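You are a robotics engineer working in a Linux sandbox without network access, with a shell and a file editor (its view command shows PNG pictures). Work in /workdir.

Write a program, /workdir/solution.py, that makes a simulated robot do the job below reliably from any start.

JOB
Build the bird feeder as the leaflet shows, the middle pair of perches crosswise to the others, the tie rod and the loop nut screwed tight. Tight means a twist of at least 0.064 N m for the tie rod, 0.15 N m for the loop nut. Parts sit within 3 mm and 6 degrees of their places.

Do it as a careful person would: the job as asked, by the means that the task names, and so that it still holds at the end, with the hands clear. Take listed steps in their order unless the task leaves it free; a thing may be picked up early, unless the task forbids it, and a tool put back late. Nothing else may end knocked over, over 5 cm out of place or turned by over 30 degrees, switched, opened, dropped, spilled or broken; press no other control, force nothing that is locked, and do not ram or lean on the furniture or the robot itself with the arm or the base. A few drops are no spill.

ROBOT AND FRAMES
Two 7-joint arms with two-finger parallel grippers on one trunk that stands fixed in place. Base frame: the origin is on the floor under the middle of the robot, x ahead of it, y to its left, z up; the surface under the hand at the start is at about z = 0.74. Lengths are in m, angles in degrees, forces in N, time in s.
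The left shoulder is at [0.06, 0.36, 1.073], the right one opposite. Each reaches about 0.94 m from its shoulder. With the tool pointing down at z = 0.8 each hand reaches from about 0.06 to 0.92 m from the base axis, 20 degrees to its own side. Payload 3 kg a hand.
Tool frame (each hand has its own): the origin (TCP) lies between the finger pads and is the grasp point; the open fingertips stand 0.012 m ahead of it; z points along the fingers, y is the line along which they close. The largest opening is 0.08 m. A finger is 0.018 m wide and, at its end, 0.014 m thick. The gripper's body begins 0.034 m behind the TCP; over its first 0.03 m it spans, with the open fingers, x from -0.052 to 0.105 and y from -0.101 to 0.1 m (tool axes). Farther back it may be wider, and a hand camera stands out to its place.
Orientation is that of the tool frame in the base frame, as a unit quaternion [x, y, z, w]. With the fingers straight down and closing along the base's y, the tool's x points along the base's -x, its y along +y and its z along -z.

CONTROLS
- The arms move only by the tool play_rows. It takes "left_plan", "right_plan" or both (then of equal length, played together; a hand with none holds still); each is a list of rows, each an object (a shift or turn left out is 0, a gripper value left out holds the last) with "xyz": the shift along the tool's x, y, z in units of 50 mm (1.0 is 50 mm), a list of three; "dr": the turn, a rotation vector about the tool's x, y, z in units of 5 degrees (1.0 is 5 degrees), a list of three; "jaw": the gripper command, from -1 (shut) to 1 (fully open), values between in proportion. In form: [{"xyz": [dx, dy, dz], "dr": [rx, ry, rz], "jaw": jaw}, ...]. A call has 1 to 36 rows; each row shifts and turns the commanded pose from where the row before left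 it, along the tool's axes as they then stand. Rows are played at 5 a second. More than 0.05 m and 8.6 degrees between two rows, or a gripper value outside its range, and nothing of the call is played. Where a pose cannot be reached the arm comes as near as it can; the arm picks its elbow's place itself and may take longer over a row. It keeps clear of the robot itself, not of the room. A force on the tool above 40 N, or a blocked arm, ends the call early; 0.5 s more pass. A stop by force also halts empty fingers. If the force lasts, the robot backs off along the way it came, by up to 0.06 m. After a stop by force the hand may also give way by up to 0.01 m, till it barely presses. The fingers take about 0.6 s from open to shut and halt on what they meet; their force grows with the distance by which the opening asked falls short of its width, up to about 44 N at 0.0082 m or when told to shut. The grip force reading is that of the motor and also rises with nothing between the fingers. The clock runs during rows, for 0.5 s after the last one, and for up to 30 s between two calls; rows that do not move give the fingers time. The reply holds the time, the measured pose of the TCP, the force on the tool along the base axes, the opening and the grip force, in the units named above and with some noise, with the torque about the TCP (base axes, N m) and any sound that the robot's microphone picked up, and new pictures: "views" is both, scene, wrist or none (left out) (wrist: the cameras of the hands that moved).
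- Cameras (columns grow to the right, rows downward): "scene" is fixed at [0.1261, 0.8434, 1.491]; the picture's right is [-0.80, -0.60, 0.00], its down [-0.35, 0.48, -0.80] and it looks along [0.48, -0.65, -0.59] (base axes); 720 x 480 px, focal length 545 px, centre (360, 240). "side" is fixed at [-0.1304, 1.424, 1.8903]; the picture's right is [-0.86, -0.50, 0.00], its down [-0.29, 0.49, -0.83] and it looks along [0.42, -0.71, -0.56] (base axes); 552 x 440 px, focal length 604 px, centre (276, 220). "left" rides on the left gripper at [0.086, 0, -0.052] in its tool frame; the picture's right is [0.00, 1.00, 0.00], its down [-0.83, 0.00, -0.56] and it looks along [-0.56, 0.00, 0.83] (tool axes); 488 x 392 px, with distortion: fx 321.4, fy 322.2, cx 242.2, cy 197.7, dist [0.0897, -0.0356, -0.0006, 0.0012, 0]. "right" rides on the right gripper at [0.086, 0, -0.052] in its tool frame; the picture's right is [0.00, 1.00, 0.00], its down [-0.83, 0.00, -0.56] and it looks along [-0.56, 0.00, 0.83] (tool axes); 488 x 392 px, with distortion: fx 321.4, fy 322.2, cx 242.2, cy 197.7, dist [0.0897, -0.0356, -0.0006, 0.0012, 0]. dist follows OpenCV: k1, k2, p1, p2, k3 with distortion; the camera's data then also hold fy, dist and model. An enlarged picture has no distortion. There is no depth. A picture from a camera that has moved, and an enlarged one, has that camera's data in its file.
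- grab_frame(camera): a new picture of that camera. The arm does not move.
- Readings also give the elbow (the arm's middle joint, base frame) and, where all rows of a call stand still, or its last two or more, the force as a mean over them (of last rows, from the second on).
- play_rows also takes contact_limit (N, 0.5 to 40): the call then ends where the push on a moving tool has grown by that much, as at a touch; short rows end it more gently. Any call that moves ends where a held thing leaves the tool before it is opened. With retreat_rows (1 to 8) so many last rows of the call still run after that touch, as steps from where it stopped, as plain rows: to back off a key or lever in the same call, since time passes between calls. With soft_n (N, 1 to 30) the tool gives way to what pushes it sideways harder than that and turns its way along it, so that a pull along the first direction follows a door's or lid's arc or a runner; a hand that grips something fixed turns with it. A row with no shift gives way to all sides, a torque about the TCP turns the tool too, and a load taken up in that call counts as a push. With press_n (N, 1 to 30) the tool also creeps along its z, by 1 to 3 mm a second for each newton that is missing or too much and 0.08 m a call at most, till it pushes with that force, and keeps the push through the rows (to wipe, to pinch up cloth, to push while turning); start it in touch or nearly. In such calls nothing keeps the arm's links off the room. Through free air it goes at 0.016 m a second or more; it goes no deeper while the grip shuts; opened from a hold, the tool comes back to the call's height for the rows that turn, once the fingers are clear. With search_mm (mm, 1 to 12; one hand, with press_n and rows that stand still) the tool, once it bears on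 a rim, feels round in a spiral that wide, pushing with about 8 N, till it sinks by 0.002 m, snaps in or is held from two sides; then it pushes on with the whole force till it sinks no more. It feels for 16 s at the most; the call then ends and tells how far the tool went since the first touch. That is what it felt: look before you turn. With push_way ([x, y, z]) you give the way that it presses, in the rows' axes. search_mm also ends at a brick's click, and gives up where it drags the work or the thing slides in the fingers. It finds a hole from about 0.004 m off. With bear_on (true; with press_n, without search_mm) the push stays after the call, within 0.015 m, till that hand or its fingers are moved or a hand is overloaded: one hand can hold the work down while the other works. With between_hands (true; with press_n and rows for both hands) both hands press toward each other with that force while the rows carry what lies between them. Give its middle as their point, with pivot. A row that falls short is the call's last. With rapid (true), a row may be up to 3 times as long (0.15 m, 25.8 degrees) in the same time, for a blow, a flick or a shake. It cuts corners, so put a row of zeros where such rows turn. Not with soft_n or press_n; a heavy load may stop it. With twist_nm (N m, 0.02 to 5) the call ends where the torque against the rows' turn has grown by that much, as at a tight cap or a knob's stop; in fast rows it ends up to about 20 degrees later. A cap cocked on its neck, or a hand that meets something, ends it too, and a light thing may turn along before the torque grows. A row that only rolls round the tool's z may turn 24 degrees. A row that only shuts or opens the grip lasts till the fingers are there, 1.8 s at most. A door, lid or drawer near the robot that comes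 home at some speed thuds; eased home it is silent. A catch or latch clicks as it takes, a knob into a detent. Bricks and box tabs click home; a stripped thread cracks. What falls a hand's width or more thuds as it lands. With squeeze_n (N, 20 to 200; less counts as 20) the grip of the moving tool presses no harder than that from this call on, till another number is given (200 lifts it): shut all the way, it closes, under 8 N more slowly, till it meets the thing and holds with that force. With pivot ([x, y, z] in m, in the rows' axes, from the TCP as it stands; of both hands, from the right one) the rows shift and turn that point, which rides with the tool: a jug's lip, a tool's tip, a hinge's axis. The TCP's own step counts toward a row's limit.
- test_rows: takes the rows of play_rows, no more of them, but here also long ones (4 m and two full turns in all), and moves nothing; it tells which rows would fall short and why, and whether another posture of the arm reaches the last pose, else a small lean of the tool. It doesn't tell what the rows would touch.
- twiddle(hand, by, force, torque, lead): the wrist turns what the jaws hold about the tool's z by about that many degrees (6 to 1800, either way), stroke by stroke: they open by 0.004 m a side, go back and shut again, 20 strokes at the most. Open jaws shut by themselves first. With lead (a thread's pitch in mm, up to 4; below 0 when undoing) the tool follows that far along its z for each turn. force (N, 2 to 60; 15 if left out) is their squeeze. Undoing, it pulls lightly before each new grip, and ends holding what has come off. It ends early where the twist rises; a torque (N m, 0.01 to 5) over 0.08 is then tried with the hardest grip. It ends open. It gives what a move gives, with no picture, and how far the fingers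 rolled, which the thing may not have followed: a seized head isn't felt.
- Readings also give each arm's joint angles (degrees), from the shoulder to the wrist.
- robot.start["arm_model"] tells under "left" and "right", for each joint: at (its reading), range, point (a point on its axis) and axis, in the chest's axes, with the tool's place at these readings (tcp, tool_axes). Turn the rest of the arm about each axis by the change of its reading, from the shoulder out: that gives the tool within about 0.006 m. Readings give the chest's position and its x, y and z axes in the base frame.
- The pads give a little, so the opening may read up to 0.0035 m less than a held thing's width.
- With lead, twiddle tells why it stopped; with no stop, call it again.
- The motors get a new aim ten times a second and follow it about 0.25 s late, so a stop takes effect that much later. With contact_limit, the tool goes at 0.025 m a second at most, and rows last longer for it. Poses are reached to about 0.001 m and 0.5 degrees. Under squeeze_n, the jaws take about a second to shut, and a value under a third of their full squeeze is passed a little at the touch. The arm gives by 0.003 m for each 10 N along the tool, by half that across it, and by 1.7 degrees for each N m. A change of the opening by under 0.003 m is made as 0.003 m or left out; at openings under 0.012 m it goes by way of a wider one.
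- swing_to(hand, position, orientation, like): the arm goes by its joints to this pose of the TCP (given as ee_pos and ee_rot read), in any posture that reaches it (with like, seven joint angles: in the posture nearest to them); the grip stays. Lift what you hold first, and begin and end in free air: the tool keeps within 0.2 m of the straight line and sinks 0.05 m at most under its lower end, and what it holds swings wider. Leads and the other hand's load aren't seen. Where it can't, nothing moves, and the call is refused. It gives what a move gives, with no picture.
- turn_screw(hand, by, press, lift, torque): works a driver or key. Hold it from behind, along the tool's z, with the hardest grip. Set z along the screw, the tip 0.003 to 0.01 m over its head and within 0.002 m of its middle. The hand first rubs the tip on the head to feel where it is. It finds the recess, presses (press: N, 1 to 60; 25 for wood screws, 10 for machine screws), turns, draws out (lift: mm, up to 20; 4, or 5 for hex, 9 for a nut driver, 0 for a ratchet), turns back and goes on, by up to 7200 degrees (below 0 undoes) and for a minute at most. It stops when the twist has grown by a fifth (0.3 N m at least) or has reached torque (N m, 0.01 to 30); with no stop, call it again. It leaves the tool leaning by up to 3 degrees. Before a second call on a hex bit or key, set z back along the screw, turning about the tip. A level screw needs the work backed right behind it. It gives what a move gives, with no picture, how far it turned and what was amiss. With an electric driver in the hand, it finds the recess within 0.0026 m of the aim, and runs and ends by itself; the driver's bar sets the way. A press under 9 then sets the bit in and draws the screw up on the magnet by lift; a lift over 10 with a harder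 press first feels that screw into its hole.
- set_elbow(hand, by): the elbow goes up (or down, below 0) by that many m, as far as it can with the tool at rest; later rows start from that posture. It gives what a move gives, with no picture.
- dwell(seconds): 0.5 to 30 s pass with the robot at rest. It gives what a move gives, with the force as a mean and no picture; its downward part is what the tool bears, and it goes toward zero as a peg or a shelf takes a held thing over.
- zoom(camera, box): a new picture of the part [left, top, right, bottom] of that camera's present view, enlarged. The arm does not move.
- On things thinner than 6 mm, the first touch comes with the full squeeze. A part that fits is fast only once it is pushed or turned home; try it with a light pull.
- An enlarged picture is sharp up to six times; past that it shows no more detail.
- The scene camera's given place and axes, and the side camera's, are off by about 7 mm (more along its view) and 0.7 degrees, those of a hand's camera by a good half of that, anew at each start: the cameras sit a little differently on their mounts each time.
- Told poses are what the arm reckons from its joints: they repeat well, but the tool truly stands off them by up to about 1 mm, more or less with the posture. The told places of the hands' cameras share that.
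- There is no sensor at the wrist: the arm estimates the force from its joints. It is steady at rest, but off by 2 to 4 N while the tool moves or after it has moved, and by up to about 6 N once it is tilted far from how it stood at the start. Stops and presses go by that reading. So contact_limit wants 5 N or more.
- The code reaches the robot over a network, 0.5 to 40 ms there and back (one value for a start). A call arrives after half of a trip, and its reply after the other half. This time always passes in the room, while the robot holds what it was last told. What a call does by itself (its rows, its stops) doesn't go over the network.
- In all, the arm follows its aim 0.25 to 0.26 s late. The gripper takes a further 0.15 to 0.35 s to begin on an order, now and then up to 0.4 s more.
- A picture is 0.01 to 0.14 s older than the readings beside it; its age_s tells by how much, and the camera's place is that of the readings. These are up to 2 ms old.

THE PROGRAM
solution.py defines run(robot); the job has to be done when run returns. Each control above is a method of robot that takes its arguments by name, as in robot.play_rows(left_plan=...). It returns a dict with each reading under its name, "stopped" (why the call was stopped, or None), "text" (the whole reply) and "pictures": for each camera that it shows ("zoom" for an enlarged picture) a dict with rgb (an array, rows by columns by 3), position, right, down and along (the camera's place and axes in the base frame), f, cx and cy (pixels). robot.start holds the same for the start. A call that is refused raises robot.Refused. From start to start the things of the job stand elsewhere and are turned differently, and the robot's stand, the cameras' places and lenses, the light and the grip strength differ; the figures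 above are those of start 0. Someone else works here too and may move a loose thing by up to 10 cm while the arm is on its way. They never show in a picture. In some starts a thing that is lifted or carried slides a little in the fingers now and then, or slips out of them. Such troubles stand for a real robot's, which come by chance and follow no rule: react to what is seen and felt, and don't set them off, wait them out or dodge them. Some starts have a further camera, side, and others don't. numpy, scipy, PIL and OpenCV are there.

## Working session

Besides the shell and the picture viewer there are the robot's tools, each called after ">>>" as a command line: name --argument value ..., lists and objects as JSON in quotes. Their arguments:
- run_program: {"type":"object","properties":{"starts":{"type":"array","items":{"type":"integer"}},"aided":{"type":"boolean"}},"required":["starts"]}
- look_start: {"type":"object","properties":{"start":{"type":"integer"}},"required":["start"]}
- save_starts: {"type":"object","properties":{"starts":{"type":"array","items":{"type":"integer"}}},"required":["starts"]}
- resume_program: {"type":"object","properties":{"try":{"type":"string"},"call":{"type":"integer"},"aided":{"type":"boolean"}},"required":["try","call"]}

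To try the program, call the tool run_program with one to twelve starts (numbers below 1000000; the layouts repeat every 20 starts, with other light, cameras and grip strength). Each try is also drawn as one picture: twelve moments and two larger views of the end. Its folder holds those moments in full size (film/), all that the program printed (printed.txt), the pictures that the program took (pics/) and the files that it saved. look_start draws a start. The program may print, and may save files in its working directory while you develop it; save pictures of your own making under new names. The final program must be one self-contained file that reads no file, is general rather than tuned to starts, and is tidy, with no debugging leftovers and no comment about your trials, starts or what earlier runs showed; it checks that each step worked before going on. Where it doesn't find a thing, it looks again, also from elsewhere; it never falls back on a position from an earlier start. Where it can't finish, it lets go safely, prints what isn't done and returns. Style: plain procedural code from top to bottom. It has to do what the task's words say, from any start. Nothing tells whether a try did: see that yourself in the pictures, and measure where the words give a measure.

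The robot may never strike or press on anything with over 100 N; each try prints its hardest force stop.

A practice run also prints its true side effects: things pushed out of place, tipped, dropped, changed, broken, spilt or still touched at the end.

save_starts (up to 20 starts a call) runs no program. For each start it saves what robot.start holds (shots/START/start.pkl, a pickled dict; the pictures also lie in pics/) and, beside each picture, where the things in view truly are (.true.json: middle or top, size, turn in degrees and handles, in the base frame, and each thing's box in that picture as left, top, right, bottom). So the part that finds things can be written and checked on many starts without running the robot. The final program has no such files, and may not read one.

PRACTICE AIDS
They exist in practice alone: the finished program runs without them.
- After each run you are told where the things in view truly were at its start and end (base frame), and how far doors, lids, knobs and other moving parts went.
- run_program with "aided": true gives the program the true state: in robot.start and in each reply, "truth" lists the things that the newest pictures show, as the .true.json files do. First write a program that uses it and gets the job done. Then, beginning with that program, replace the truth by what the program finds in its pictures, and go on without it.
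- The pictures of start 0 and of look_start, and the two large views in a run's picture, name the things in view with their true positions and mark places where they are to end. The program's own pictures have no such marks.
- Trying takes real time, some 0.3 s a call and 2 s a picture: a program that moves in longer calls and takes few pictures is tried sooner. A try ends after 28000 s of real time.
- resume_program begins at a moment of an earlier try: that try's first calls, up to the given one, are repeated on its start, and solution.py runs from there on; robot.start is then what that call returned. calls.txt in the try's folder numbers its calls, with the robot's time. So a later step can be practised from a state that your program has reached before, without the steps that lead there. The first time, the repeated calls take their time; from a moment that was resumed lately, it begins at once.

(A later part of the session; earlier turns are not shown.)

```bash
cd /workdir && cat src/80_build.py
```

```text
# ---------------------------------------------------------------- building the feeder

def step(kind, support, *places):
    """A step of the leaflet: a part, the kind of part that it goes on, and its possible places on that."""
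    return {"kind": kind, "support": support, "places": places}


PERCH = step("perch", "block", *(half @ shift(38 * MM, 0, 12 * MM) for half in quarters(2)))
TIER = [PERCH, PERCH, step("tube", "block", shift(z=33 * MM))]
CROSSWISE = step("block", "tube", shift(z=45 * MM) @ turn("z", 90))
LEAFLET = [step("rod", "dish", shift(z=ROD_FOOT)), step("cone", "dish", shift(z=20 * MM)),
           step("block", "dish", *(shift(z=15 * MM) @ quarter for quarter in quarters(4)[:2])), *TIER,
           CROSSWISE, *TIER, CROSSWISE, *TIER,
           step("roof", "tube", shift(z=45 * MM)), step("nut", "roof", shift(z=40 * MM))]
# How far over its seat a part first meets what it goes on.
ENTRIES = {"cone": 0.0, "block": 5 * MM, "perch": 11 * MM, "tube": 5 * MM, "roof": 5 * MM, **THREADS}
ATTEMPTS = 12
DROOP = 4           # degrees by which a perch hangs in its loose socket
ROLL = 300          # degrees of the wrist's range that a stroke takes
GIVE = 0.3 * MM     # of the arm along the tool, for each newton
LEAN = 10 * GIVE    # how far the hand is sent past a part that it leans on


def last_built(kind):
    return max((thing for thing in built_things() if thing["kind"] == kind), key=lambda thing: thing["pose"][2, 3])


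def open_places(step):
    """The step's places, on its support, that no part has taken yet."""
    taken = [thing["pose"][:3, 3] for thing in built_things() if thing["kind"] == step["kind"]]
    support = last_built(step["support"])["pose"]
    return [place for place in step["places"]
            if all(np.linalg.norm((support @ place)[:3, 3] - point) > 0.02 for point in taken)]


def upright(place):
    return shift(*place[:3, 3]) @ turn("z", heading(place))


def seat_of(step, place):
    return upright(last_built(step["support"])["pose"]) @ place


def rise_for(kind, place):
    """How far over its seat a part is brought first: clear of its socket, or of the tie rod's top."""
    return 0.05 if kind in ("rod", "perch") else TABLE + ROD_TOP + 0.025 - place[2, 3]


def ways_to_fit(step, hand, grips, margin=0.002):
    def path_to(place, grip):
        path = approach(place, grip)
        return [shift(z=share * rise_for(step["kind"], place)) @ path[-1] for share in (1, 0.6)] + path

    seats = [seat_of(step, place) for place in open_places(step)]
    ways = find_ways(hand, step["kind"], seats, grips, surroundings(), path_to, margin)
    return [{**way, "seat": inverse(seat_of(step, np.eye(4))) @ way["place"]} for way in ways]


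def spin(degrees):
    """A clockwise turn about the feeder's axis."""
    middle = last_built("dish")["pose"][:3, 3]
    return shift(*middle) @ turn("z", -degrees) @ shift(*-middle)


def fitting_options(step, hand):
    """For each grip the easiest way to fit a part, and the angle that the feeder has to be turned by first."""
    ways, grips = [], FITTING[step["kind"]]
    for angle in {"rod": (0,), "perch": range(0, 181, 30)}.get(step["kind"], (0, 45)):
        move_things(built_things(), spin(angle))
        ways += [{**way, "angle": angle, "cost": way["cost"] + 1.2 * (angle > 0)}
                 for way in ways_to_fit(step, hand, grips)]
        move_things(built_things(), spin(-angle))
        grips = [grip for grip in grips if not any(way["grip"] is grip and way["cost"] < 1.8 for way in ways)]
    return best_of_each_grip(sorted(ways, key=cost_of))


def fit_feeder(view, guess, low, high):
    """The dish's pose near a guess, turned by low to high degrees, in which a view shows the feeder, and the share."""
    feeder, dish, fits = built_things(), last_built("dish")["pose"], []
    telltales = [thing for thing in feeder if thing["kind"] in ("block", "perch")] or feeder
    for yaw in range(-(-low // 8) * 8, high + 1, 8):
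        start = guess @ turn("z", yaw)
        move_things(feeder, start @ inverse(dish))
        motion, share = measure([view], feeder, start, (5, 5, 0.5, 0.1, 0.1, 3), 10)
        move_things(feeder, motion)
        fits.append((level(motion @ start), (share + share_shown([view], telltales)) / 2 - 0.0003 * abs(yaw)))
        move_things(feeder, dish @ inverse(motion @ start))
    return max(fits, key=lambda fit: fit[1])


def move_feeder(place, share):
    if share < SEEN:
        raise Hitch("the feeder isn't where it was seen")
    move_things(built_things(), place @ inverse(last_built("dish")["pose"]))


def sight_feeder(robot, hand, low=0, high=0):
    view = photograph(robot, hand, corners_of(built_things()))
    move_feeder(*fit_feeder(view, last_built("dish")["pose"], low, high))


def locate_feeder(robot):
    """Finds where the feeder stands, in case it was moved; gives two views of it."""
    for hand in filter(held_by, HANDS):
        hold_aside(robot, hand)
    views = []
    top = corners_of([thing for thing in built_things() if thing["kind"] != "rod"])[:, 2].max()
    for degrees in (96, 0):
        dish = last_built("dish")["pose"]
        point = np.append(dish[:2, 3], top - 0.02)
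        hand = look_at(robot, free_hands(point), point, (0.3, 0.38), (0, 15), away_from=views)
        view = photograph(robot, hand)
        fits = [fit_feeder(view, dish, -degrees, degrees)]
        if fits[0][1] < 0.55:
            unknown = covered(view, [thing for thing in loose_things() if COLOURS[thing["kind"]] != "green"])
            reach = int(0.13 * view["f"] / project(view, point)[1])
            fits.append(fit_feeder(view, match_outline(view, "dish", dish, unknown, reach)[1], -96, 96))
        move_feeder(*max(fits, key=lambda fit: fit[1]))
        views.append(view)
    return views


def rolling(degrees, pace=24, axis=UP):
    """Rows that turn the tool about its z, or another axis, by pace degrees each; above 0 is the way that tightens."""
    count = int(abs(degrees) / pace) + 1
    return [{"dr": (axis * degrees / count / 5).tolist()}] * count


def advancing(distance):
    return [{"xyz": [0, 0, float(distance) / 0.05]}]


def room_to_roll(hand, joints=None):
    """How many degrees the wrist can still turn the way that tightens."""
    joints = posture(hand) if joints is None else joints
    tools, axes, _ = chain(hand, joints[None])
    low, high = STATE["arm", hand]["limits"][6]
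    return np.degrees(high - joints[6] if axes[0, 6] @ tools[0, :3, 2] > 0 else joints[6] - low)


def with_most_roll(ways):
    """Of the easy ways, the one that leaves the wrist most room to turn."""
    return min(ways, key=lambda way: 0.3 * way["cost"] - room_to_roll(way["hand"], way["posture"]) / 100)


def in_dish():
    """The loose things that have fallen into the dish."""
    return [thing for thing in loose_things() if difference(thing["pose"], last_built("dish")["pose"])[0] < 0.075]


def turn_feeder(robot, degrees, offset=(0.0, 0.0)):
    """Turns the feeder by its tie rod, the way that tightens the rod, and shifts it, with its weight off the table."""
    rod, grip = last_built("rod"), FITTING["rod"][0]
    ways = [way for hand in free_hands(rod["pose"][:3, 3]) for way in ways_to_take(rod, hand, [grip])]
    hand = travel_to_first(robot, sorted(ways, key=cost_of))["hand"]
    set_opening(robot, hand, grip["opening"])
    play(robot, hand, rolling(min(0, room_to_roll(hand) - degrees - 10)))
    sight_feeder(robot, hand)
    path = approach(shift(*rod["pose"][:3, 3]) @ turn("z", heading(tool_pose(hand)) - heading(grip["pose"])), grip)
    STATE["way out", hand] = [path[1], path[0]]
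    if not (glide(robot, hand, path[1], 0.012) and feel_to(robot, hand, path[-1])):
        raise Hitch("the hand can't get to the tie rod")
    settle(robot, hand, path[-1], 0.0004)
    shut(robot, hand, 200)
    play(robot, hand, advancing(-LEAN) + rolling(degrees, 10) + advancing(LEAN))
    if any(offset):
        start = tool_pose(hand)
        for stop in (shift(z=3 * LEAN), shift(*offset, 3 * LEAN), shift(*offset)):
            glide(robot, hand, stop @ start, 0.003)
    set_opening(robot, hand, grip["opening"])
    move_things(built_things() + in_dish(), shift(*offset) @ spin(degrees))
    STATE["way out", hand] = [shift(z=0.075) @ tool_pose(hand)]
    way_out(robot, hand)
    sight_feeder(robot, hand, -8, degrees)


def make_way(robot, thing):
    """Turns or shifts the feeder so that a hand gets at a part in it, by it or behind it; tells if it could."""
    moved, middle = built_things() + in_dish(), last_built("dish")["pose"][:3, 3]
    kinds, tree = {part["kind"] for part in built_things()}, surroundings(*moved)
    offsets = [way[:3, 0] * size for size in (0.04, 0.08, 0.12, 0.16) for way in quarters(8)]
    offsets = [offset[:2] for offset in offsets if STATE["area"].find_simplex((middle + offset)[:2]) >= 0
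               and tree.query(np.linspace(middle + offset / 4, middle + offset))[0].min() > 0.09]
    motions = [(degrees, (0.0, 0.0)) for degrees in (45, 90, 135, 180)] + [(0, offset) for offset in offsets]
    if "rod" in kinds and "roof" not in kinds and np.linalg.norm(thing["pose"][:3, 3] - middle) < 0.3:
        for degrees, offset in motions:
            motion = shift(*offset) @ spin(degrees)
            move_things(moved, motion)
            ways = ways_to_move(thing)
            move_things(moved, inverse(motion))
            if ways:
                turn_feeder(robot, degrees, offset)
                thing["views"] = []
                return True
    return False


def cut_off_parts():
    """The loose parts that a hand can get at now, but none could once the feeder stands."""
    things = STATE["things"]
    STATE["things"] = [thing for thing in things if thing["kind"] != "rod"] + site()
    parts = [thing for thing in loose_things() if thing["kind"] in FITTING and not ways_to_move(thing)]
    STATE["things"] = things
    return [thing for thing in parts if ways_to_move(thing)]


def clear_site(robot):
    """Lays the parts that the feeder would cut off where the hands can get at them; gives up after a few tries."""
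    while STATE["clearings"] < 6 and (parts := cut_off_parts()):
        STATE["clearings"] += 1
        thing = max(parts, key=lambda part: bool(part.get("views")))
        if not thing.get("views"):
            look_closely(robot, thing)
        elif plan := plan_relay(thing, ways_to_move(thing), dict.fromkeys(HANDS, FITTING[thing["kind"]])):
            if take(robot, thing, plan[0]):
                put_down(robot, thing["hand"], plan[1])
        else:
            break


def fetch(robot, step):
    """Gets a part for a step into a hand that can fit it; gives that hand."""
    kind, fits = step["kind"], None
    if kind == "rod":
        clear_site(robot)
    for _ in range(12):
        fits = fits or {hand: fitting_options(step, hand) for hand in HANDS}
        fitters = {hand: [way["grip"] for way in ways] for hand, ways in fits.items() if ways}
        if not fitters:
            STATE["troubles"] = []
            raise Hitch(f"no hand reaches the place of the {kind}")
        things, plans = find(robot, kind), []
        fallen = [thing for thing in in_dish() if thing["kind"] == kind and thing["score"] > 0.4]
        things = [thing for thing in things if thing.get("misplaced")] or fallen or things
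        for thing in things:
            doubt = 0 if thing.get("views") else 1.5 - thing["score"]
            plans += [(way["cost"] + fit["cost"] + doubt, thing, way, fit) for hand in fitters for fit in fits[hand]
                      for way in ways_to_take(thing, hand, [fit["grip"]])[:1]]
        _, thing, way, fit = min(plans, key=lambda plan: plan[0], default=(0, None, None, None))
        thing = thing or max(things, key=lambda thing: bool(thing.get("views")) + thing["score"])
        if not any(map(thing.get, ("views", "standing", "misplaced"))):
            look_closely(robot, thing)
        elif way and fit["angle"]:
            turn_feeder(robot, fit["angle"])
            fits = None
        elif way:
            take(robot, thing, way)
        elif takes := ways_to_move(thing):
            rearrange(robot, thing, takes, fitters)
        elif len(thing.get("views", [])) == 1:
            look_again(robot, thing)
        elif STATE["troubles"] or make_way(robot, thing) or nudge(robot, thing):
            STATE["troubles"], fits = [], None
        else:
            thing["score"], thing["views"] = 0.0, []
            raise Hitch(f"no hand can get at the {kind}")
        if thing.get("hand"):
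            return thing["hand"]
    raise Hitch(f"no {kind} can be had in a grip that fits")


def line_up(robot, thing, place, height, pace=0.008):
    """Brings a held part over a place."""
    glide(robot, thing["hand"], shift(z=height) @ place @ inverse(thing["hold"]), pace)


def descend(robot, thing, place, heights):
    """Lowers a held part through some heights (mm) over a place, steering its foot; tells if it met nothing."""
    hand, free = thing["hand"], push(thing["hand"])
    for height in heights:
        error = place[:3, 3] + height * MM * UP - thing["pose"][:3, 3]
        if not feel_to(robot, hand, shift(*error) @ tool_pose(hand), 0.002, 8.0) or push(hand) > free + 12:
            return False
    return True


def sight_rod_top(robot, thing):
    """Looks past the held part at the tie rod's top, sets the feeder's place right by that, and gives the top."""
    hand, rod = thing["hand"], last_built("rod")
    corners = corners_of([rod])
    top, choices = corners[corners[:, 2] > TABLE + ROD_TOP - 0.02], []
    for offset in [(0, 0, 0)] + [way[:3, 0] * size for way in quarters(8) for size in (0.02, 0.035, 0.05, 0.065, 0.08)]:
        view = view_from(hand, shift(*offset) @ tool_pose(hand))
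        screens = np.concatenate([view["screens"], triangles_of([thing]) + offset])
        if inside(view, project(view, top)[0], 15).all() and not hidden(view, top, screens).any():
            slant = np.linalg.norm(unit(top.mean(0) - view["pose"][:3, 3])[:2])
            choices.append((np.linalg.norm(offset) + 0.2 * slant * (thing["kind"] not in ("block", "tube")), offset))
    _, offset = min(choices, key=lambda choice: choice[0], default=(0, (0, 0, 0)))
    glide(robot, hand, shift(*offset) @ tool_pose(hand), 0.012)
    view = photograph(robot, hand, np.concatenate([top, corners_of([thing])]))
    measure_hold([view], thing)
    tip = shift(*apply(rod["pose"], (0, 0, ROD_TOP - ROD_FOOT)))
    motion, share = measure([view, photograph(robot, hand, top)], [rod], tip, (3, 3, 0.4, 0.3, 0.3, 0.01), 8)
    if share < SEEN:
        raise Hitch("the tie rod isn't where it was seen")
    move_things(built_things(), shift(*(motion @ tip - tip)[:2, 3]))
    return (motion @ tip)[:3, 3]


def sight_top_tube(robot, hand):
    """Measures from above where the top tube stands: the play of the stack's joints adds up in it."""
    tube = last_built("tube")
    tube["pose"] = upright(tube["pose"])
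    view = photograph(robot, hand, corners_of([tube]))
< truncated lines 305-393 >
...nd)


def misfit(thing, place):
    """How far a part is from a place, and by what angle, whichever way round it is."""
    distance, angle = min((difference(thing["pose"], place @ way) for way in SYMMETRIES[thing["kind"]]),
                          key=lambda error: error[0] + error[1] * MM)
    return distance, lean_of(thing["pose"]) if thing["kind"] in ("rod", "cone", "nut") else angle


def is_seated(views, thing, step):
    """Measures a part at its place, and what it stands on; tells whether it sits as it should."""
    kind, support = thing["kind"], last_built(step["support"])
    motion, share = measure(views, [support], support["pose"], (1, 1, 1, 2, 2, 1), 4)
    if share > 0.45 and difference(motion @ support["pose"], support["pose"])[1] > 3.5:
        return False
    seat = min((seat_of(step, label) for label in open_places(step)), key=lambda place: sum(misfit(thing, place)))
    seat = seat @ turn("y", DROOP * (kind == "perch"))
    if kind == "nut":
        seat = seat @ turn("z", heading(thing["pose"]) - heading(seat))
    fits = []
    for guess, doubt in ((seat, 0.0), (thing["pose"], 0.03)):
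        thing["pose"] = guess
        motion, share = measure(views, [thing], guess, (1, 1, 2, 2, 2, 0.01 if kind in ("rod", "cone") else 2), 6)
        fits.append((share - doubt, motion @ guess))
    share, thing["pose"] = max(fits, key=lambda fit: fit[0])
    distance, angle = misfit(thing, seat)
    cocked = kind in ("block", "tube", "roof") and lean_of(thing["pose"]) > 1.5
    return share > SEEN and distance < 0.0025 and angle < 4 and not cocked


def check_seat(robot, thing, step, hands):
    """Looks whether a part sits right, from where some hands are and, if it doesn't seem so, from other sides too."""
    support, views = last_built(step["support"]), []
    for count in range(3):
        if count or not hands:
            point = middle_of(thing["kind"], thing["pose"])
            sides = (135, 165, 195, 225, 255, 105) if thing["kind"] == "perch" else range(0, 360, 30)
            hands = [look_at(robot, free_hands(point), point, (0.22, 0.3), (0, 15, 30),
                             np.add(sides, heading(thing["pose"])), views)]
        views += [view_on(robot, hand, support, corners_of([thing, support])) for hand in hands]
        if is_seated(views, thing, step):
            return True
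    thing["views"] = views
    return False


def stroke(robot, hand, degrees, pace, lean=LEAN, axis=UP, **options):
    """Turns a gripped part the way that tightens, leaning on it; gives the degrees that it has turned by."""
    room = room_to_roll(hand)
    play(robot, hand, advancing(lean + PITCH * degrees / 360))
    if not play(robot, hand, rolling(degrees, pace, axis), **options)["stopped"]:
        play(robot, hand, advancing(-lean))
    check_grip(robot, hand)
    return room - room_to_roll(hand)


def regrasp(robot, hand, thing, seat, degrees):
    """Centres the open fingers on a part that stands in its thread over a seat, rolls them back and grips it."""
    grip, height = thing["grip"], max(thing["to turn"], 0) / 360 * PITCH
    centred = shift(*seat + height * UP) @ turn("z", heading(tool_pose(hand)) - heading(grip["pose"])) @ grip["pose"]
    settle(robot, hand, centred, 0.0008)
    if degrees > 0:
        play(robot, hand, rolling(-degrees))
    grasp(robot, hand, thing, grip)


def turns_along(robot, hand, lean):
    """Gives a gripped part a short pull; tells whether its twist has turned the whole feeder on the table."""
    sight_feeder(robot, hand, -96, 88)
    before = last_built("dish")["pose"]
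    stroke(robot, hand, 24, 3, lean)
    sight_feeder(robot, hand, -24, 0)
    return difference(before, last_built("dish")["pose"])[1] > 6


def has_caught(robot, thing, step):
    """Lifts a part a little, and sees whether what it is screwed to comes along."""
    hand, support = thing["hand"], last_built(step["support"])
    low, lifts = tool_pose(hand)[2, 3], 0
    while tool_pose(hand)[2, 3] - low < 0.005 and lifts < 7:
        play(robot, hand, advancing(-0.003))
        lifts += 1
    view = photograph(robot, hand, corners_of([support]))
    play(robot, hand, advancing(0.003) * lifts)
    motion, share = measure([view], [support], support["pose"], (3, 3, 6, 1.5, 1.5, 5), 10)
    return share < SEEN or (motion @ support["pose"])[2, 3] - support["pose"][2, 3] > 0.0028


def meet_thread(robot, thing, step, way):
    """Sets a held part on the mouth of its thread; the height of that touch tells if the tie rod has slid along."""
    kind = thing["kind"]
    place, entry = seat_of(step, way["seat"]), THREADS[kind] / MM
    for _ in range(4):
        if kind == "nut":
            place[:2, 3] = thread_on(robot, thing, place)[:2, 3]
        elif feel_to(robot, thing["hand"], shift(z=(entry + 12) * MM) @ place @ inverse(thing["hold"])):
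            place = sight_seat(robot, thing, step, way["seat"])
        descend(robot, thing, place, entry + np.array([9, 6, 4, 2, 0.5, -1.5, -3.5, -5.5, -7.5, -10]))
        slide = thing["pose"][2, 3] + GIVE * push(thing["hand"]) - place[2, 3] - THREADS[kind]
        if kind == "nut" or abs(slide) < 0.003:
            return
        thing["hold"] = thing["first hold"] = thing["first hold"] @ shift(z=-slide)
        play(robot, thing["hand"], advancing(-0.015))
    raise Hitch(f"the {kind} doesn't meet the {step['support']} where it should")


def start_thread(robot, thing, step, way):
    """Gives a held part its first turn in its thread and lets go; one that won't catch is laid down for a new look."""
    hand, kind = thing["hand"], thing["kind"]
    for _ in range(4):
        meet_thread(robot, thing, step, way)
        degrees, axis = min(room_to_roll(hand) - 5, 290), -thing["hold"][:3, 2]
        pivot = (thing["hold"] @ thing["grip"]["pose"])[:3, 3].tolist()
        thing["to turn"] = THREADS[kind] / PITCH * 360 - degrees
        stroke(robot, hand, degrees, 8.3, axis=axis, pivot=pivot)
        if has_caught(robot, thing, step):
            release(robot, hand)
            STATE["way out", hand] = [shift(z=0.075) @ tool_pose(hand)]
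            return
        play(robot, hand, rolling(-degrees, 8.3, axis) + advancing(-0.015), pivot=pivot)
        del thing["to turn"]
        sight_feeder(robot, hand, -48, 48)
    way_out(robot, hand)
    put_down(robot, hand)
    raise Hitch(f"the {kind}'s thread doesn't catch")


def screw_rod(robot, hand, rod, seat):
    """Runs the tie rod down in long strokes, and tightens it; tells whether it is tight."""
    while rod["to turn"] > 1.5 * ROLL:
        sight_feeder(robot, hand, -48, 40)
        seen = last_built("dish")["pose"][:3, 3] + ROD_FOOT * UP
        seat = seen if np.linalg.norm(seen - seat) > 0.002 else seat
        regrasp(robot, hand, rod, seat, ROLL + 5 - room_to_roll(hand))
        rod["to turn"] -= stroke(robot, hand, ROLL, 20)
        release(robot, hand)
    note(robot.twiddle(hand=hand, by=rod["to turn"] + 400, force=15, torque=0.1, lead=PITCH / MM))
    rod["to turn"] = 0
    regrasp(robot, hand, rod, seat, 60 - room_to_roll(hand))
    stroke(robot, hand, 18, 3, twist_nm=0.18)
    tight = turns_along(robot, hand, 0.0)
    release(robot, hand)
    return tight


def screw_nut(robot, hand, nut, seat):
    """Runs the loop nut down in half turns, and tightens it; tells whether it is tight."""
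    tight = False
    while not tight and nut["to turn"] > -900:
        regrasp(robot, hand, nut, seat, 180 * (room_to_roll(hand) < 135))
        tight = nut["to turn"] < 540 and turns_along(robot, hand, 1.5 * LEAN)
        if not tight:
            degrees = min(room_to_roll(hand) - 5, 200)
            nut["to turn"] -= stroke(robot, hand, degrees, 12, 1.5 * LEAN, twist_nm=0.28) + 20
        release(robot, hand)
    nut["to turn"] = 0
    return tight


def bring(robot, step):
    """Fetches a step's part, unless a hand has it, and brings it over its place; gives the part and its way."""
    kind = step["kind"]
    for hand in filter(held_by, HANDS):
        if held_by(hand)["kind"] != kind:
            put_down(robot, hand)
    hand = next(filter(held_by, HANDS), None) or fetch(robot, step)
    thing = held_by(hand)
    ways = ways_to_fit(step, hand, [present_grip(thing)], 0.0005) if look_at_hold(robot, thing) else []
    if not ways:
        put_down(robot, hand)
        raise Hitch(f"the {kind} can't be fitted as it was held")
    way = with_most_roll(ways) if kind in THREADS else ways[0]
    STATE["troubles"].append((hand, way["place"] @ way["grip"]["pose"]))
    travel(robot, hand, way["posture"])
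    STATE["way out", hand] = [tool_pose(hand)]
    return thing, way


def screw_part(robot, step):
    """Starts a step's part in its thread, unless it stands there already, and screws it tight."""
    kind = step["kind"]
    thing = next((thing for thing in things_of(kind) if "to turn" in thing), None)
    if thing:
        ways = [way for hand in HANDS for way in ways_to_take(thing, hand, FITTING[kind])]
        if not ways or not reach_for(robot, thing, way := with_most_roll(ways)):
            raise Hitch(f"no hand gets at the {kind} to tighten it")
        thing["grip"] = way["grip"]
    else:
        thing, way = bring(robot, step)
        start_thread(robot, thing, step, way)
    foot = np.append((thing["pose"] @ thing["grip"]["pose"])[:2, 3], seat_of(step, step["places"][0])[2, 3])
    tight = (screw_rod if kind == "rod" else screw_nut)(robot, way["hand"], thing, foot)
    way_out(robot, way["hand"])
    if not tight:
        raise Hitch(f"the {kind} doesn't get tight")
    seat = seat_of(step, step["places"][0])
    thing["pose"] = shift(*seat[:3, 3]) @ turn("z", heading(thing["pose"]))
    if not check_seat(robot, thing, step, [way["hand"]]):
        raise Hitch(f"the {kind} doesn't sit right")
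    return thing


def set_part(robot, step):
    """Sets a step's part in its seat."""
    thing, way = bring(robot, step)
    watcher = None
    if step["kind"] == "perch":
        watcher = post_watcher(robot, thing, way["place"])
    else:
        thread_on(robot, thing, way["place"])
    set_down(robot, thing, step, way, watcher)
    if not check_seat(robot, thing, step, [hand for hand in HANDS if hand in (way["hand"], watcher)]):
        forget(thing)
        raise Hitch(f"the {step['kind']} doesn't sit right")
    return thing


# ---------------------------------------------------------------- putting things right after a hitch

def back_out(robot, hand):
    """Takes a hand out from among the things; a part that stands in its thread is left there."""
    if "to turn" in (held_by(hand) or ()):
        release(robot, hand)
        STATE["way out", hand] = [shift(z=0.075) @ tool_pose(hand)]
    way_out(robot, hand)


def part_at_place(views, step):
    """The part that some views show in or near one of a step's open places, if they show one."""
    kind, best = step["kind"], {"score": 0.5}
    span = {"block": 180, "tube": 90, "roof": 90, "nut": 180}.get(kind, 1)
    for label in open_places(step)[:2 if kind == "perch" else 1]:
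        for yaw in range(0, span, 15):
            for height in {0.0, ENTRIES[kind] / 2, ENTRIES[kind]}:
                thing = {"kind": kind, "pose": seat_of(step, label) @ shift(z=height) @ turn("z", yaw)}
                spread = (1, 1, 2, 0.5, 0.5, 5) if kind in THREADS else (4, 4, 2, 5, 5, 6)
                motion, share = measure(views, [thing], thing["pose"], spread, 10)
                if share - height > best["score"]:
                    best = {"kind": kind, "pose": motion @ thing["pose"], "score": share - height, "views": views}
    return best if "pose" in best else None


def recover(robot, step, attempt):
    """Backs the hands out and looks at everything anew; gives the step's part if that turns out to be in place.

    With the part still in a hand, every other attempt follows at once.
    """
    kind = step["kind"]
    for hand in HANDS:
        back_out(robot, hand)
    if any(map(held_by, HANDS)) and attempt % 2:
        return None
    for thing in STATE["things"]:
        thing["views"] = []
    for thing in things_of(kind):
        if not thing.get("hand") and ("to turn" in thing or thing.get("standing") or thing.get("misplaced")):
            forget(thing)
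            STATE["astray"] = True
    if not STATE["astray"]:
        locate_feeder(robot)
        return None
    if not things_of("rod"):
        expect_rod_in_stand()
    STATE["shunned"] = [{"kind": kind, "pose": seat_of(step, place)} for place in open_places(step)]
    views = locate_feeder(robot)
    thing = part_at_place(views, step)
    STATE["shunned"] = []
    if thing is None:
        for view in views:
            update_things(view)
        search(robot)
    elif kind in THREADS:
        left = thing["pose"][2, 3] - seat_of(step, step["places"][0])[2, 3]
        STATE["things"].append({**thing, "to turn": max(left / PITCH * 360, 0), "standing": True})
    else:
        STATE["things"].append(thing)
        if check_seat(robot, thing, step, []):
            return thing
        thing.update({"misplaced": True, "on rod": kind != "perch"})
    STATE["astray"] = False
    return None


def count_as_built(thing):
    """Notes a part as built in; once all of its kind are, what else was taken for one is dropped."""
    kind = thing["kind"]
    STATE["things"].append({"kind": kind, "pose": upright(thing["pose"]), "built": True})
    complete = sum(part["kind"] == kind for part in built_things()) == NUMBERS[kind]
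    for part in things_of(kind):
        if part is thing or complete and not part.get("built"):
            forget(part)
    STATE["astray"] = False


def carry_out(robot, step):
    """Does a step of the leaflet, trying again after each hitch."""
    STATE["troubles"] = []
    for thing in STATE["things"]:
        thing["views"] = []
    for attempt in range(ATTEMPTS):
        try:
            thing = recover(robot, step, attempt) if attempt else None
            thing = thing or (screw_part if step["kind"] in THREADS else set_part)(robot, step)
        except (Hitch, robot.Refused, ValueError, IndexError) as hitch:
            print(f"Fitting the {step['kind']}: {hitch}.")
        else:
            count_as_built(thing)
            return
    raise Hitch(f"the {step['kind']} can't be fitted")


def let_go(robot):
    """Leaves the hands empty and clear."""
    for hand in HANDS:
        try:
            back_out(robot, hand)
            if held_by(hand):
                put_down(robot, hand)
            park(robot, hand)
        except Hitch as hitch:
            print(f"The {hand} hand stays where it is: {hitch}.")


def run(robot):
    begin(robot)
    steps = list(LEAFLET)
    try:
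        survey(robot)
        while steps:
            carry_out(robot, steps[0])
            steps.pop(0)
        print("The feeder is built.")
    except Hitch as hitch:
        print(f"Stopped, as {hitch}. Not fitted: {', '.join(step['kind'] for step in steps)}.")
    let_go(robot)
```

```bash
cd /workdir && sed -n 298,396p src/80_build.py; cat sheet.py lp.py; cat runs/048_start611/printed.txt
```

```text
def sight_top_tube(robot, hand):
    """Measures from above where the top tube stands: the play of the stack's joints adds up in it."""
    tube = last_built("tube")
    tube["pose"] = upright(tube["pose"])
    view = photograph(robot, hand, corners_of([tube]))
    motion, share = measure([view], [tube], tube["pose"], (2, 2, 0.4, 0.1, 0.1, 2), 5)
    if share > CLEARLY:
        tube["pose"] = upright(motion @ tube["pose"])


def sight_seat(robot, thing, step, seat, watcher=None):
    """Measures a held part and what it is to go on in the same pictures; gives the part's place."""
    support = last_built(step["support"])
    corners = corners_of([thing, support])
    corners = corners[np.linalg.norm(corners - thing["pose"][:3, 3], axis=1) < 0.09]
    views = [photograph(robot, thing["hand"], corners)]
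    motion, share = measure(views, [support], support["pose"], (2, 2, 0.8, 0.3, 0.3, 2), 6)
    if share < CLEARLY:
        raise Hitch(f"the {support['kind']} isn't where it was seen")
    move_things(built_things(), upright(motion @ support["pose"]) @ inverse(support["pose"]))
    if watcher:
        views.append(view_on(robot, watcher, support, corners))
    measure_hold(views + ([photograph(robot, thing["hand"])] if thing["kind"] == "rod" else []), thing)
    return seat_of(step, seat)


def thread_on(robot, thing, place):
    """Lowers a held part over the tie rod's top; the cone and the roof fit closely there."""
    kind, top = thing["kind"], place.copy()
    top[:2, 3] = sight_rod_top(robot, thing)[:2]
    if kind == "roof":
        sight_top_tube(robot, thing["hand"])
    top[2, 3] = TABLE + ROD_TOP - 5 * MM * (kind == "roof")
    line_up(robot, thing, top, 0.018)
    STATE["way out", thing["hand"]] = [shift(z=0.01) @ tool_pose(thing["hand"])]
    if kind in ("cone", "roof"):
        for offset in [np.eye(4)] + [quarter @ shift(0.8 * MM) @ inverse(quarter) for quarter in quarters(4)]:
            if descend(robot, thing, offset @ top, (12, 7, 3, 0, -4, -9, -12, -14, -17, -22)):
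                break
            line_up(robot, thing, top, 0.018)
        else:
            raise Hitch(f"the {kind} doesn't go over the tie rod")
    return top


def check_way_down(thing, place):
    """Raises a hitch if the hand's body or the arm would touch something, with a part held as it is now."""
    hand, tree = thing["hand"], surroundings()
    tools = np.array([shift(z=height) @ place @ inverse(thing["hold"])
                      for height in np.linspace(thing["pose"][2, 3] - place[2, 3], 0, 6)])
    postures, reached = solve(hand, tools, [posture(hand)] * len(tools))
    body = [(frame, half - MM) for frame, half in hand_boxes(gap(hand))[6:]]
    if not reached.all() or arm_room(hand, postures, tree).min() < 0.002 or hand_room(tools, body, tree).min() <= 0:
        raise Hitch(f"the {thing['kind']} has moved in the fingers, and leaves the arm no room")


def lower_roof(robot, roof, place):
    """Lowers the roof, leaning from the tie rod so that its rim takes in the top tube, and rights it with that."""
    offset = (last_built("rod")["pose"] - place)[:3, 3] * (1, 1, 0)
    centred, slant = shift(*offset) @ place, offset / max(np.linalg.norm(offset) / (2.5 * MM), 1)
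    lean = Rotation.from_rotvec(np.cross(UP, slant) / (40 * MM)).as_matrix()
    leaning = pose(centred[:3, 3] - slant, lean @ place[:3, :3])
    line_up(robot, roof, leaning, 0.016)
    descend(robot, roof, leaning, (13, 10, 7.5, 5.5, 3, 1))
    if roof["pose"][2, 3] - place[2, 3] < 0.003:
        line_up(robot, roof, centred, 0.0, 0.002)
        move_things([last_built("tube")], shift(*offset))


def set_down(robot, thing, step, way, watcher):
    """Lines a held part up with what it goes on, lowers it into its seat and lets go."""
    hand, kind = thing["hand"], thing["kind"]
    place, entry = seat_of(step, way["seat"]), ENTRIES[kind] / MM
    hover = place @ shift(5 * MM * (kind == "perch"))
    check_way_down(thing, place)
    if not feel_to(robot, hand, shift(z=(entry + 14) * MM) @ hover @ inverse(thing["hold"]), 0.01, 12.0):
        raise Hitch(f"the {kind} has met something on its way down")
    for _ in range(3 * (kind not in ("cone", "roof"))):
        place = sight_seat(robot, thing, step, way["seat"], watcher)
        distance, angle = difference(shift(z=(entry + 12) * MM) @ place, thing["pose"])
        check_way_down(thing, place)
        line_up(robot, thing, place, (entry + 11) * MM)
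        if distance < 0.003 and angle < 2:
            break
    if kind == "roof":
        lower_roof(robot, thing, place)
    else:
        descend(robot, thing, place, (entry + 8, entry + 5, entry + 2.5, entry + 0.5, max(entry - 3, 1), 0))
    if thing["pose"][2, 3] - place[2, 3] > 0.003:
        raise Hitch(f"the {kind} doesn't go into its seat")
    release(robot, hand)
    STATE["astray"] = True
    STATE["way out", hand] = approach(tool_pose(hand), {"pose": np.eye(4)})[1::-1]
    way_out(robot, hand)


def misfit(thing, place):
import sys
from PIL import Image, ImageDraw
items=[]
for a in sys.argv[1:]:
    run,ns=a.split(':')
    items+=[(run,n) for n in ns.split(',')]
cols=4 if len(items)>6 else 3
W=1380//cols;H=W*4//5
sheet=Image.new('RGB',(W*cols,H*((len(items)+cols-1)//cols)))
for i,(run,n) in enumerate(items):
    im=Image.open(f'runs/{run}/pics/{int(n):03d}_zoom.png').convert('RGB'); im.thumbnail((W,H),Image.LANCZOS)
    ImageDraw.Draw(im).text((4,4),run+' '+n,fill=(255,0,255))
    sheet.paste(im,(i%cols*W,i//cols*H))
sheet.save('v/a.png')
import glob,json,sys,numpy as np
fs=sorted(glob.glob(f'/workdir/runs/{sys.argv[1]}/pics/*zoom.json'),key=lambda p:int(p.split('/')[-1].split('_')[0]))
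for f in fs:
    n=int(f.split('/')[-1].split('_')[0])
    if int(sys.argv[2])<=n<=int(sys.argv[3]): c=json.load(open(f)); print(f"{n}:({c['position'][0]:.2f},{c['position'][1]:.2f},{c['position'][2]:.2f})f{c['f']:.0f}",end=' ')
print()
Trying another posture: the left arm finds no clear way
Trying another posture: the left arm finds no clear way
Fitting the block: the block has slipped out of the fingers.
Trying another posture: the left arm finds no clear way
Trying another posture: the left arm finds no clear way
Watching from elsewhere: the left arm finds no clear way
Fitting the roof: the fingers have missed the roof.
The feeder is built.
```

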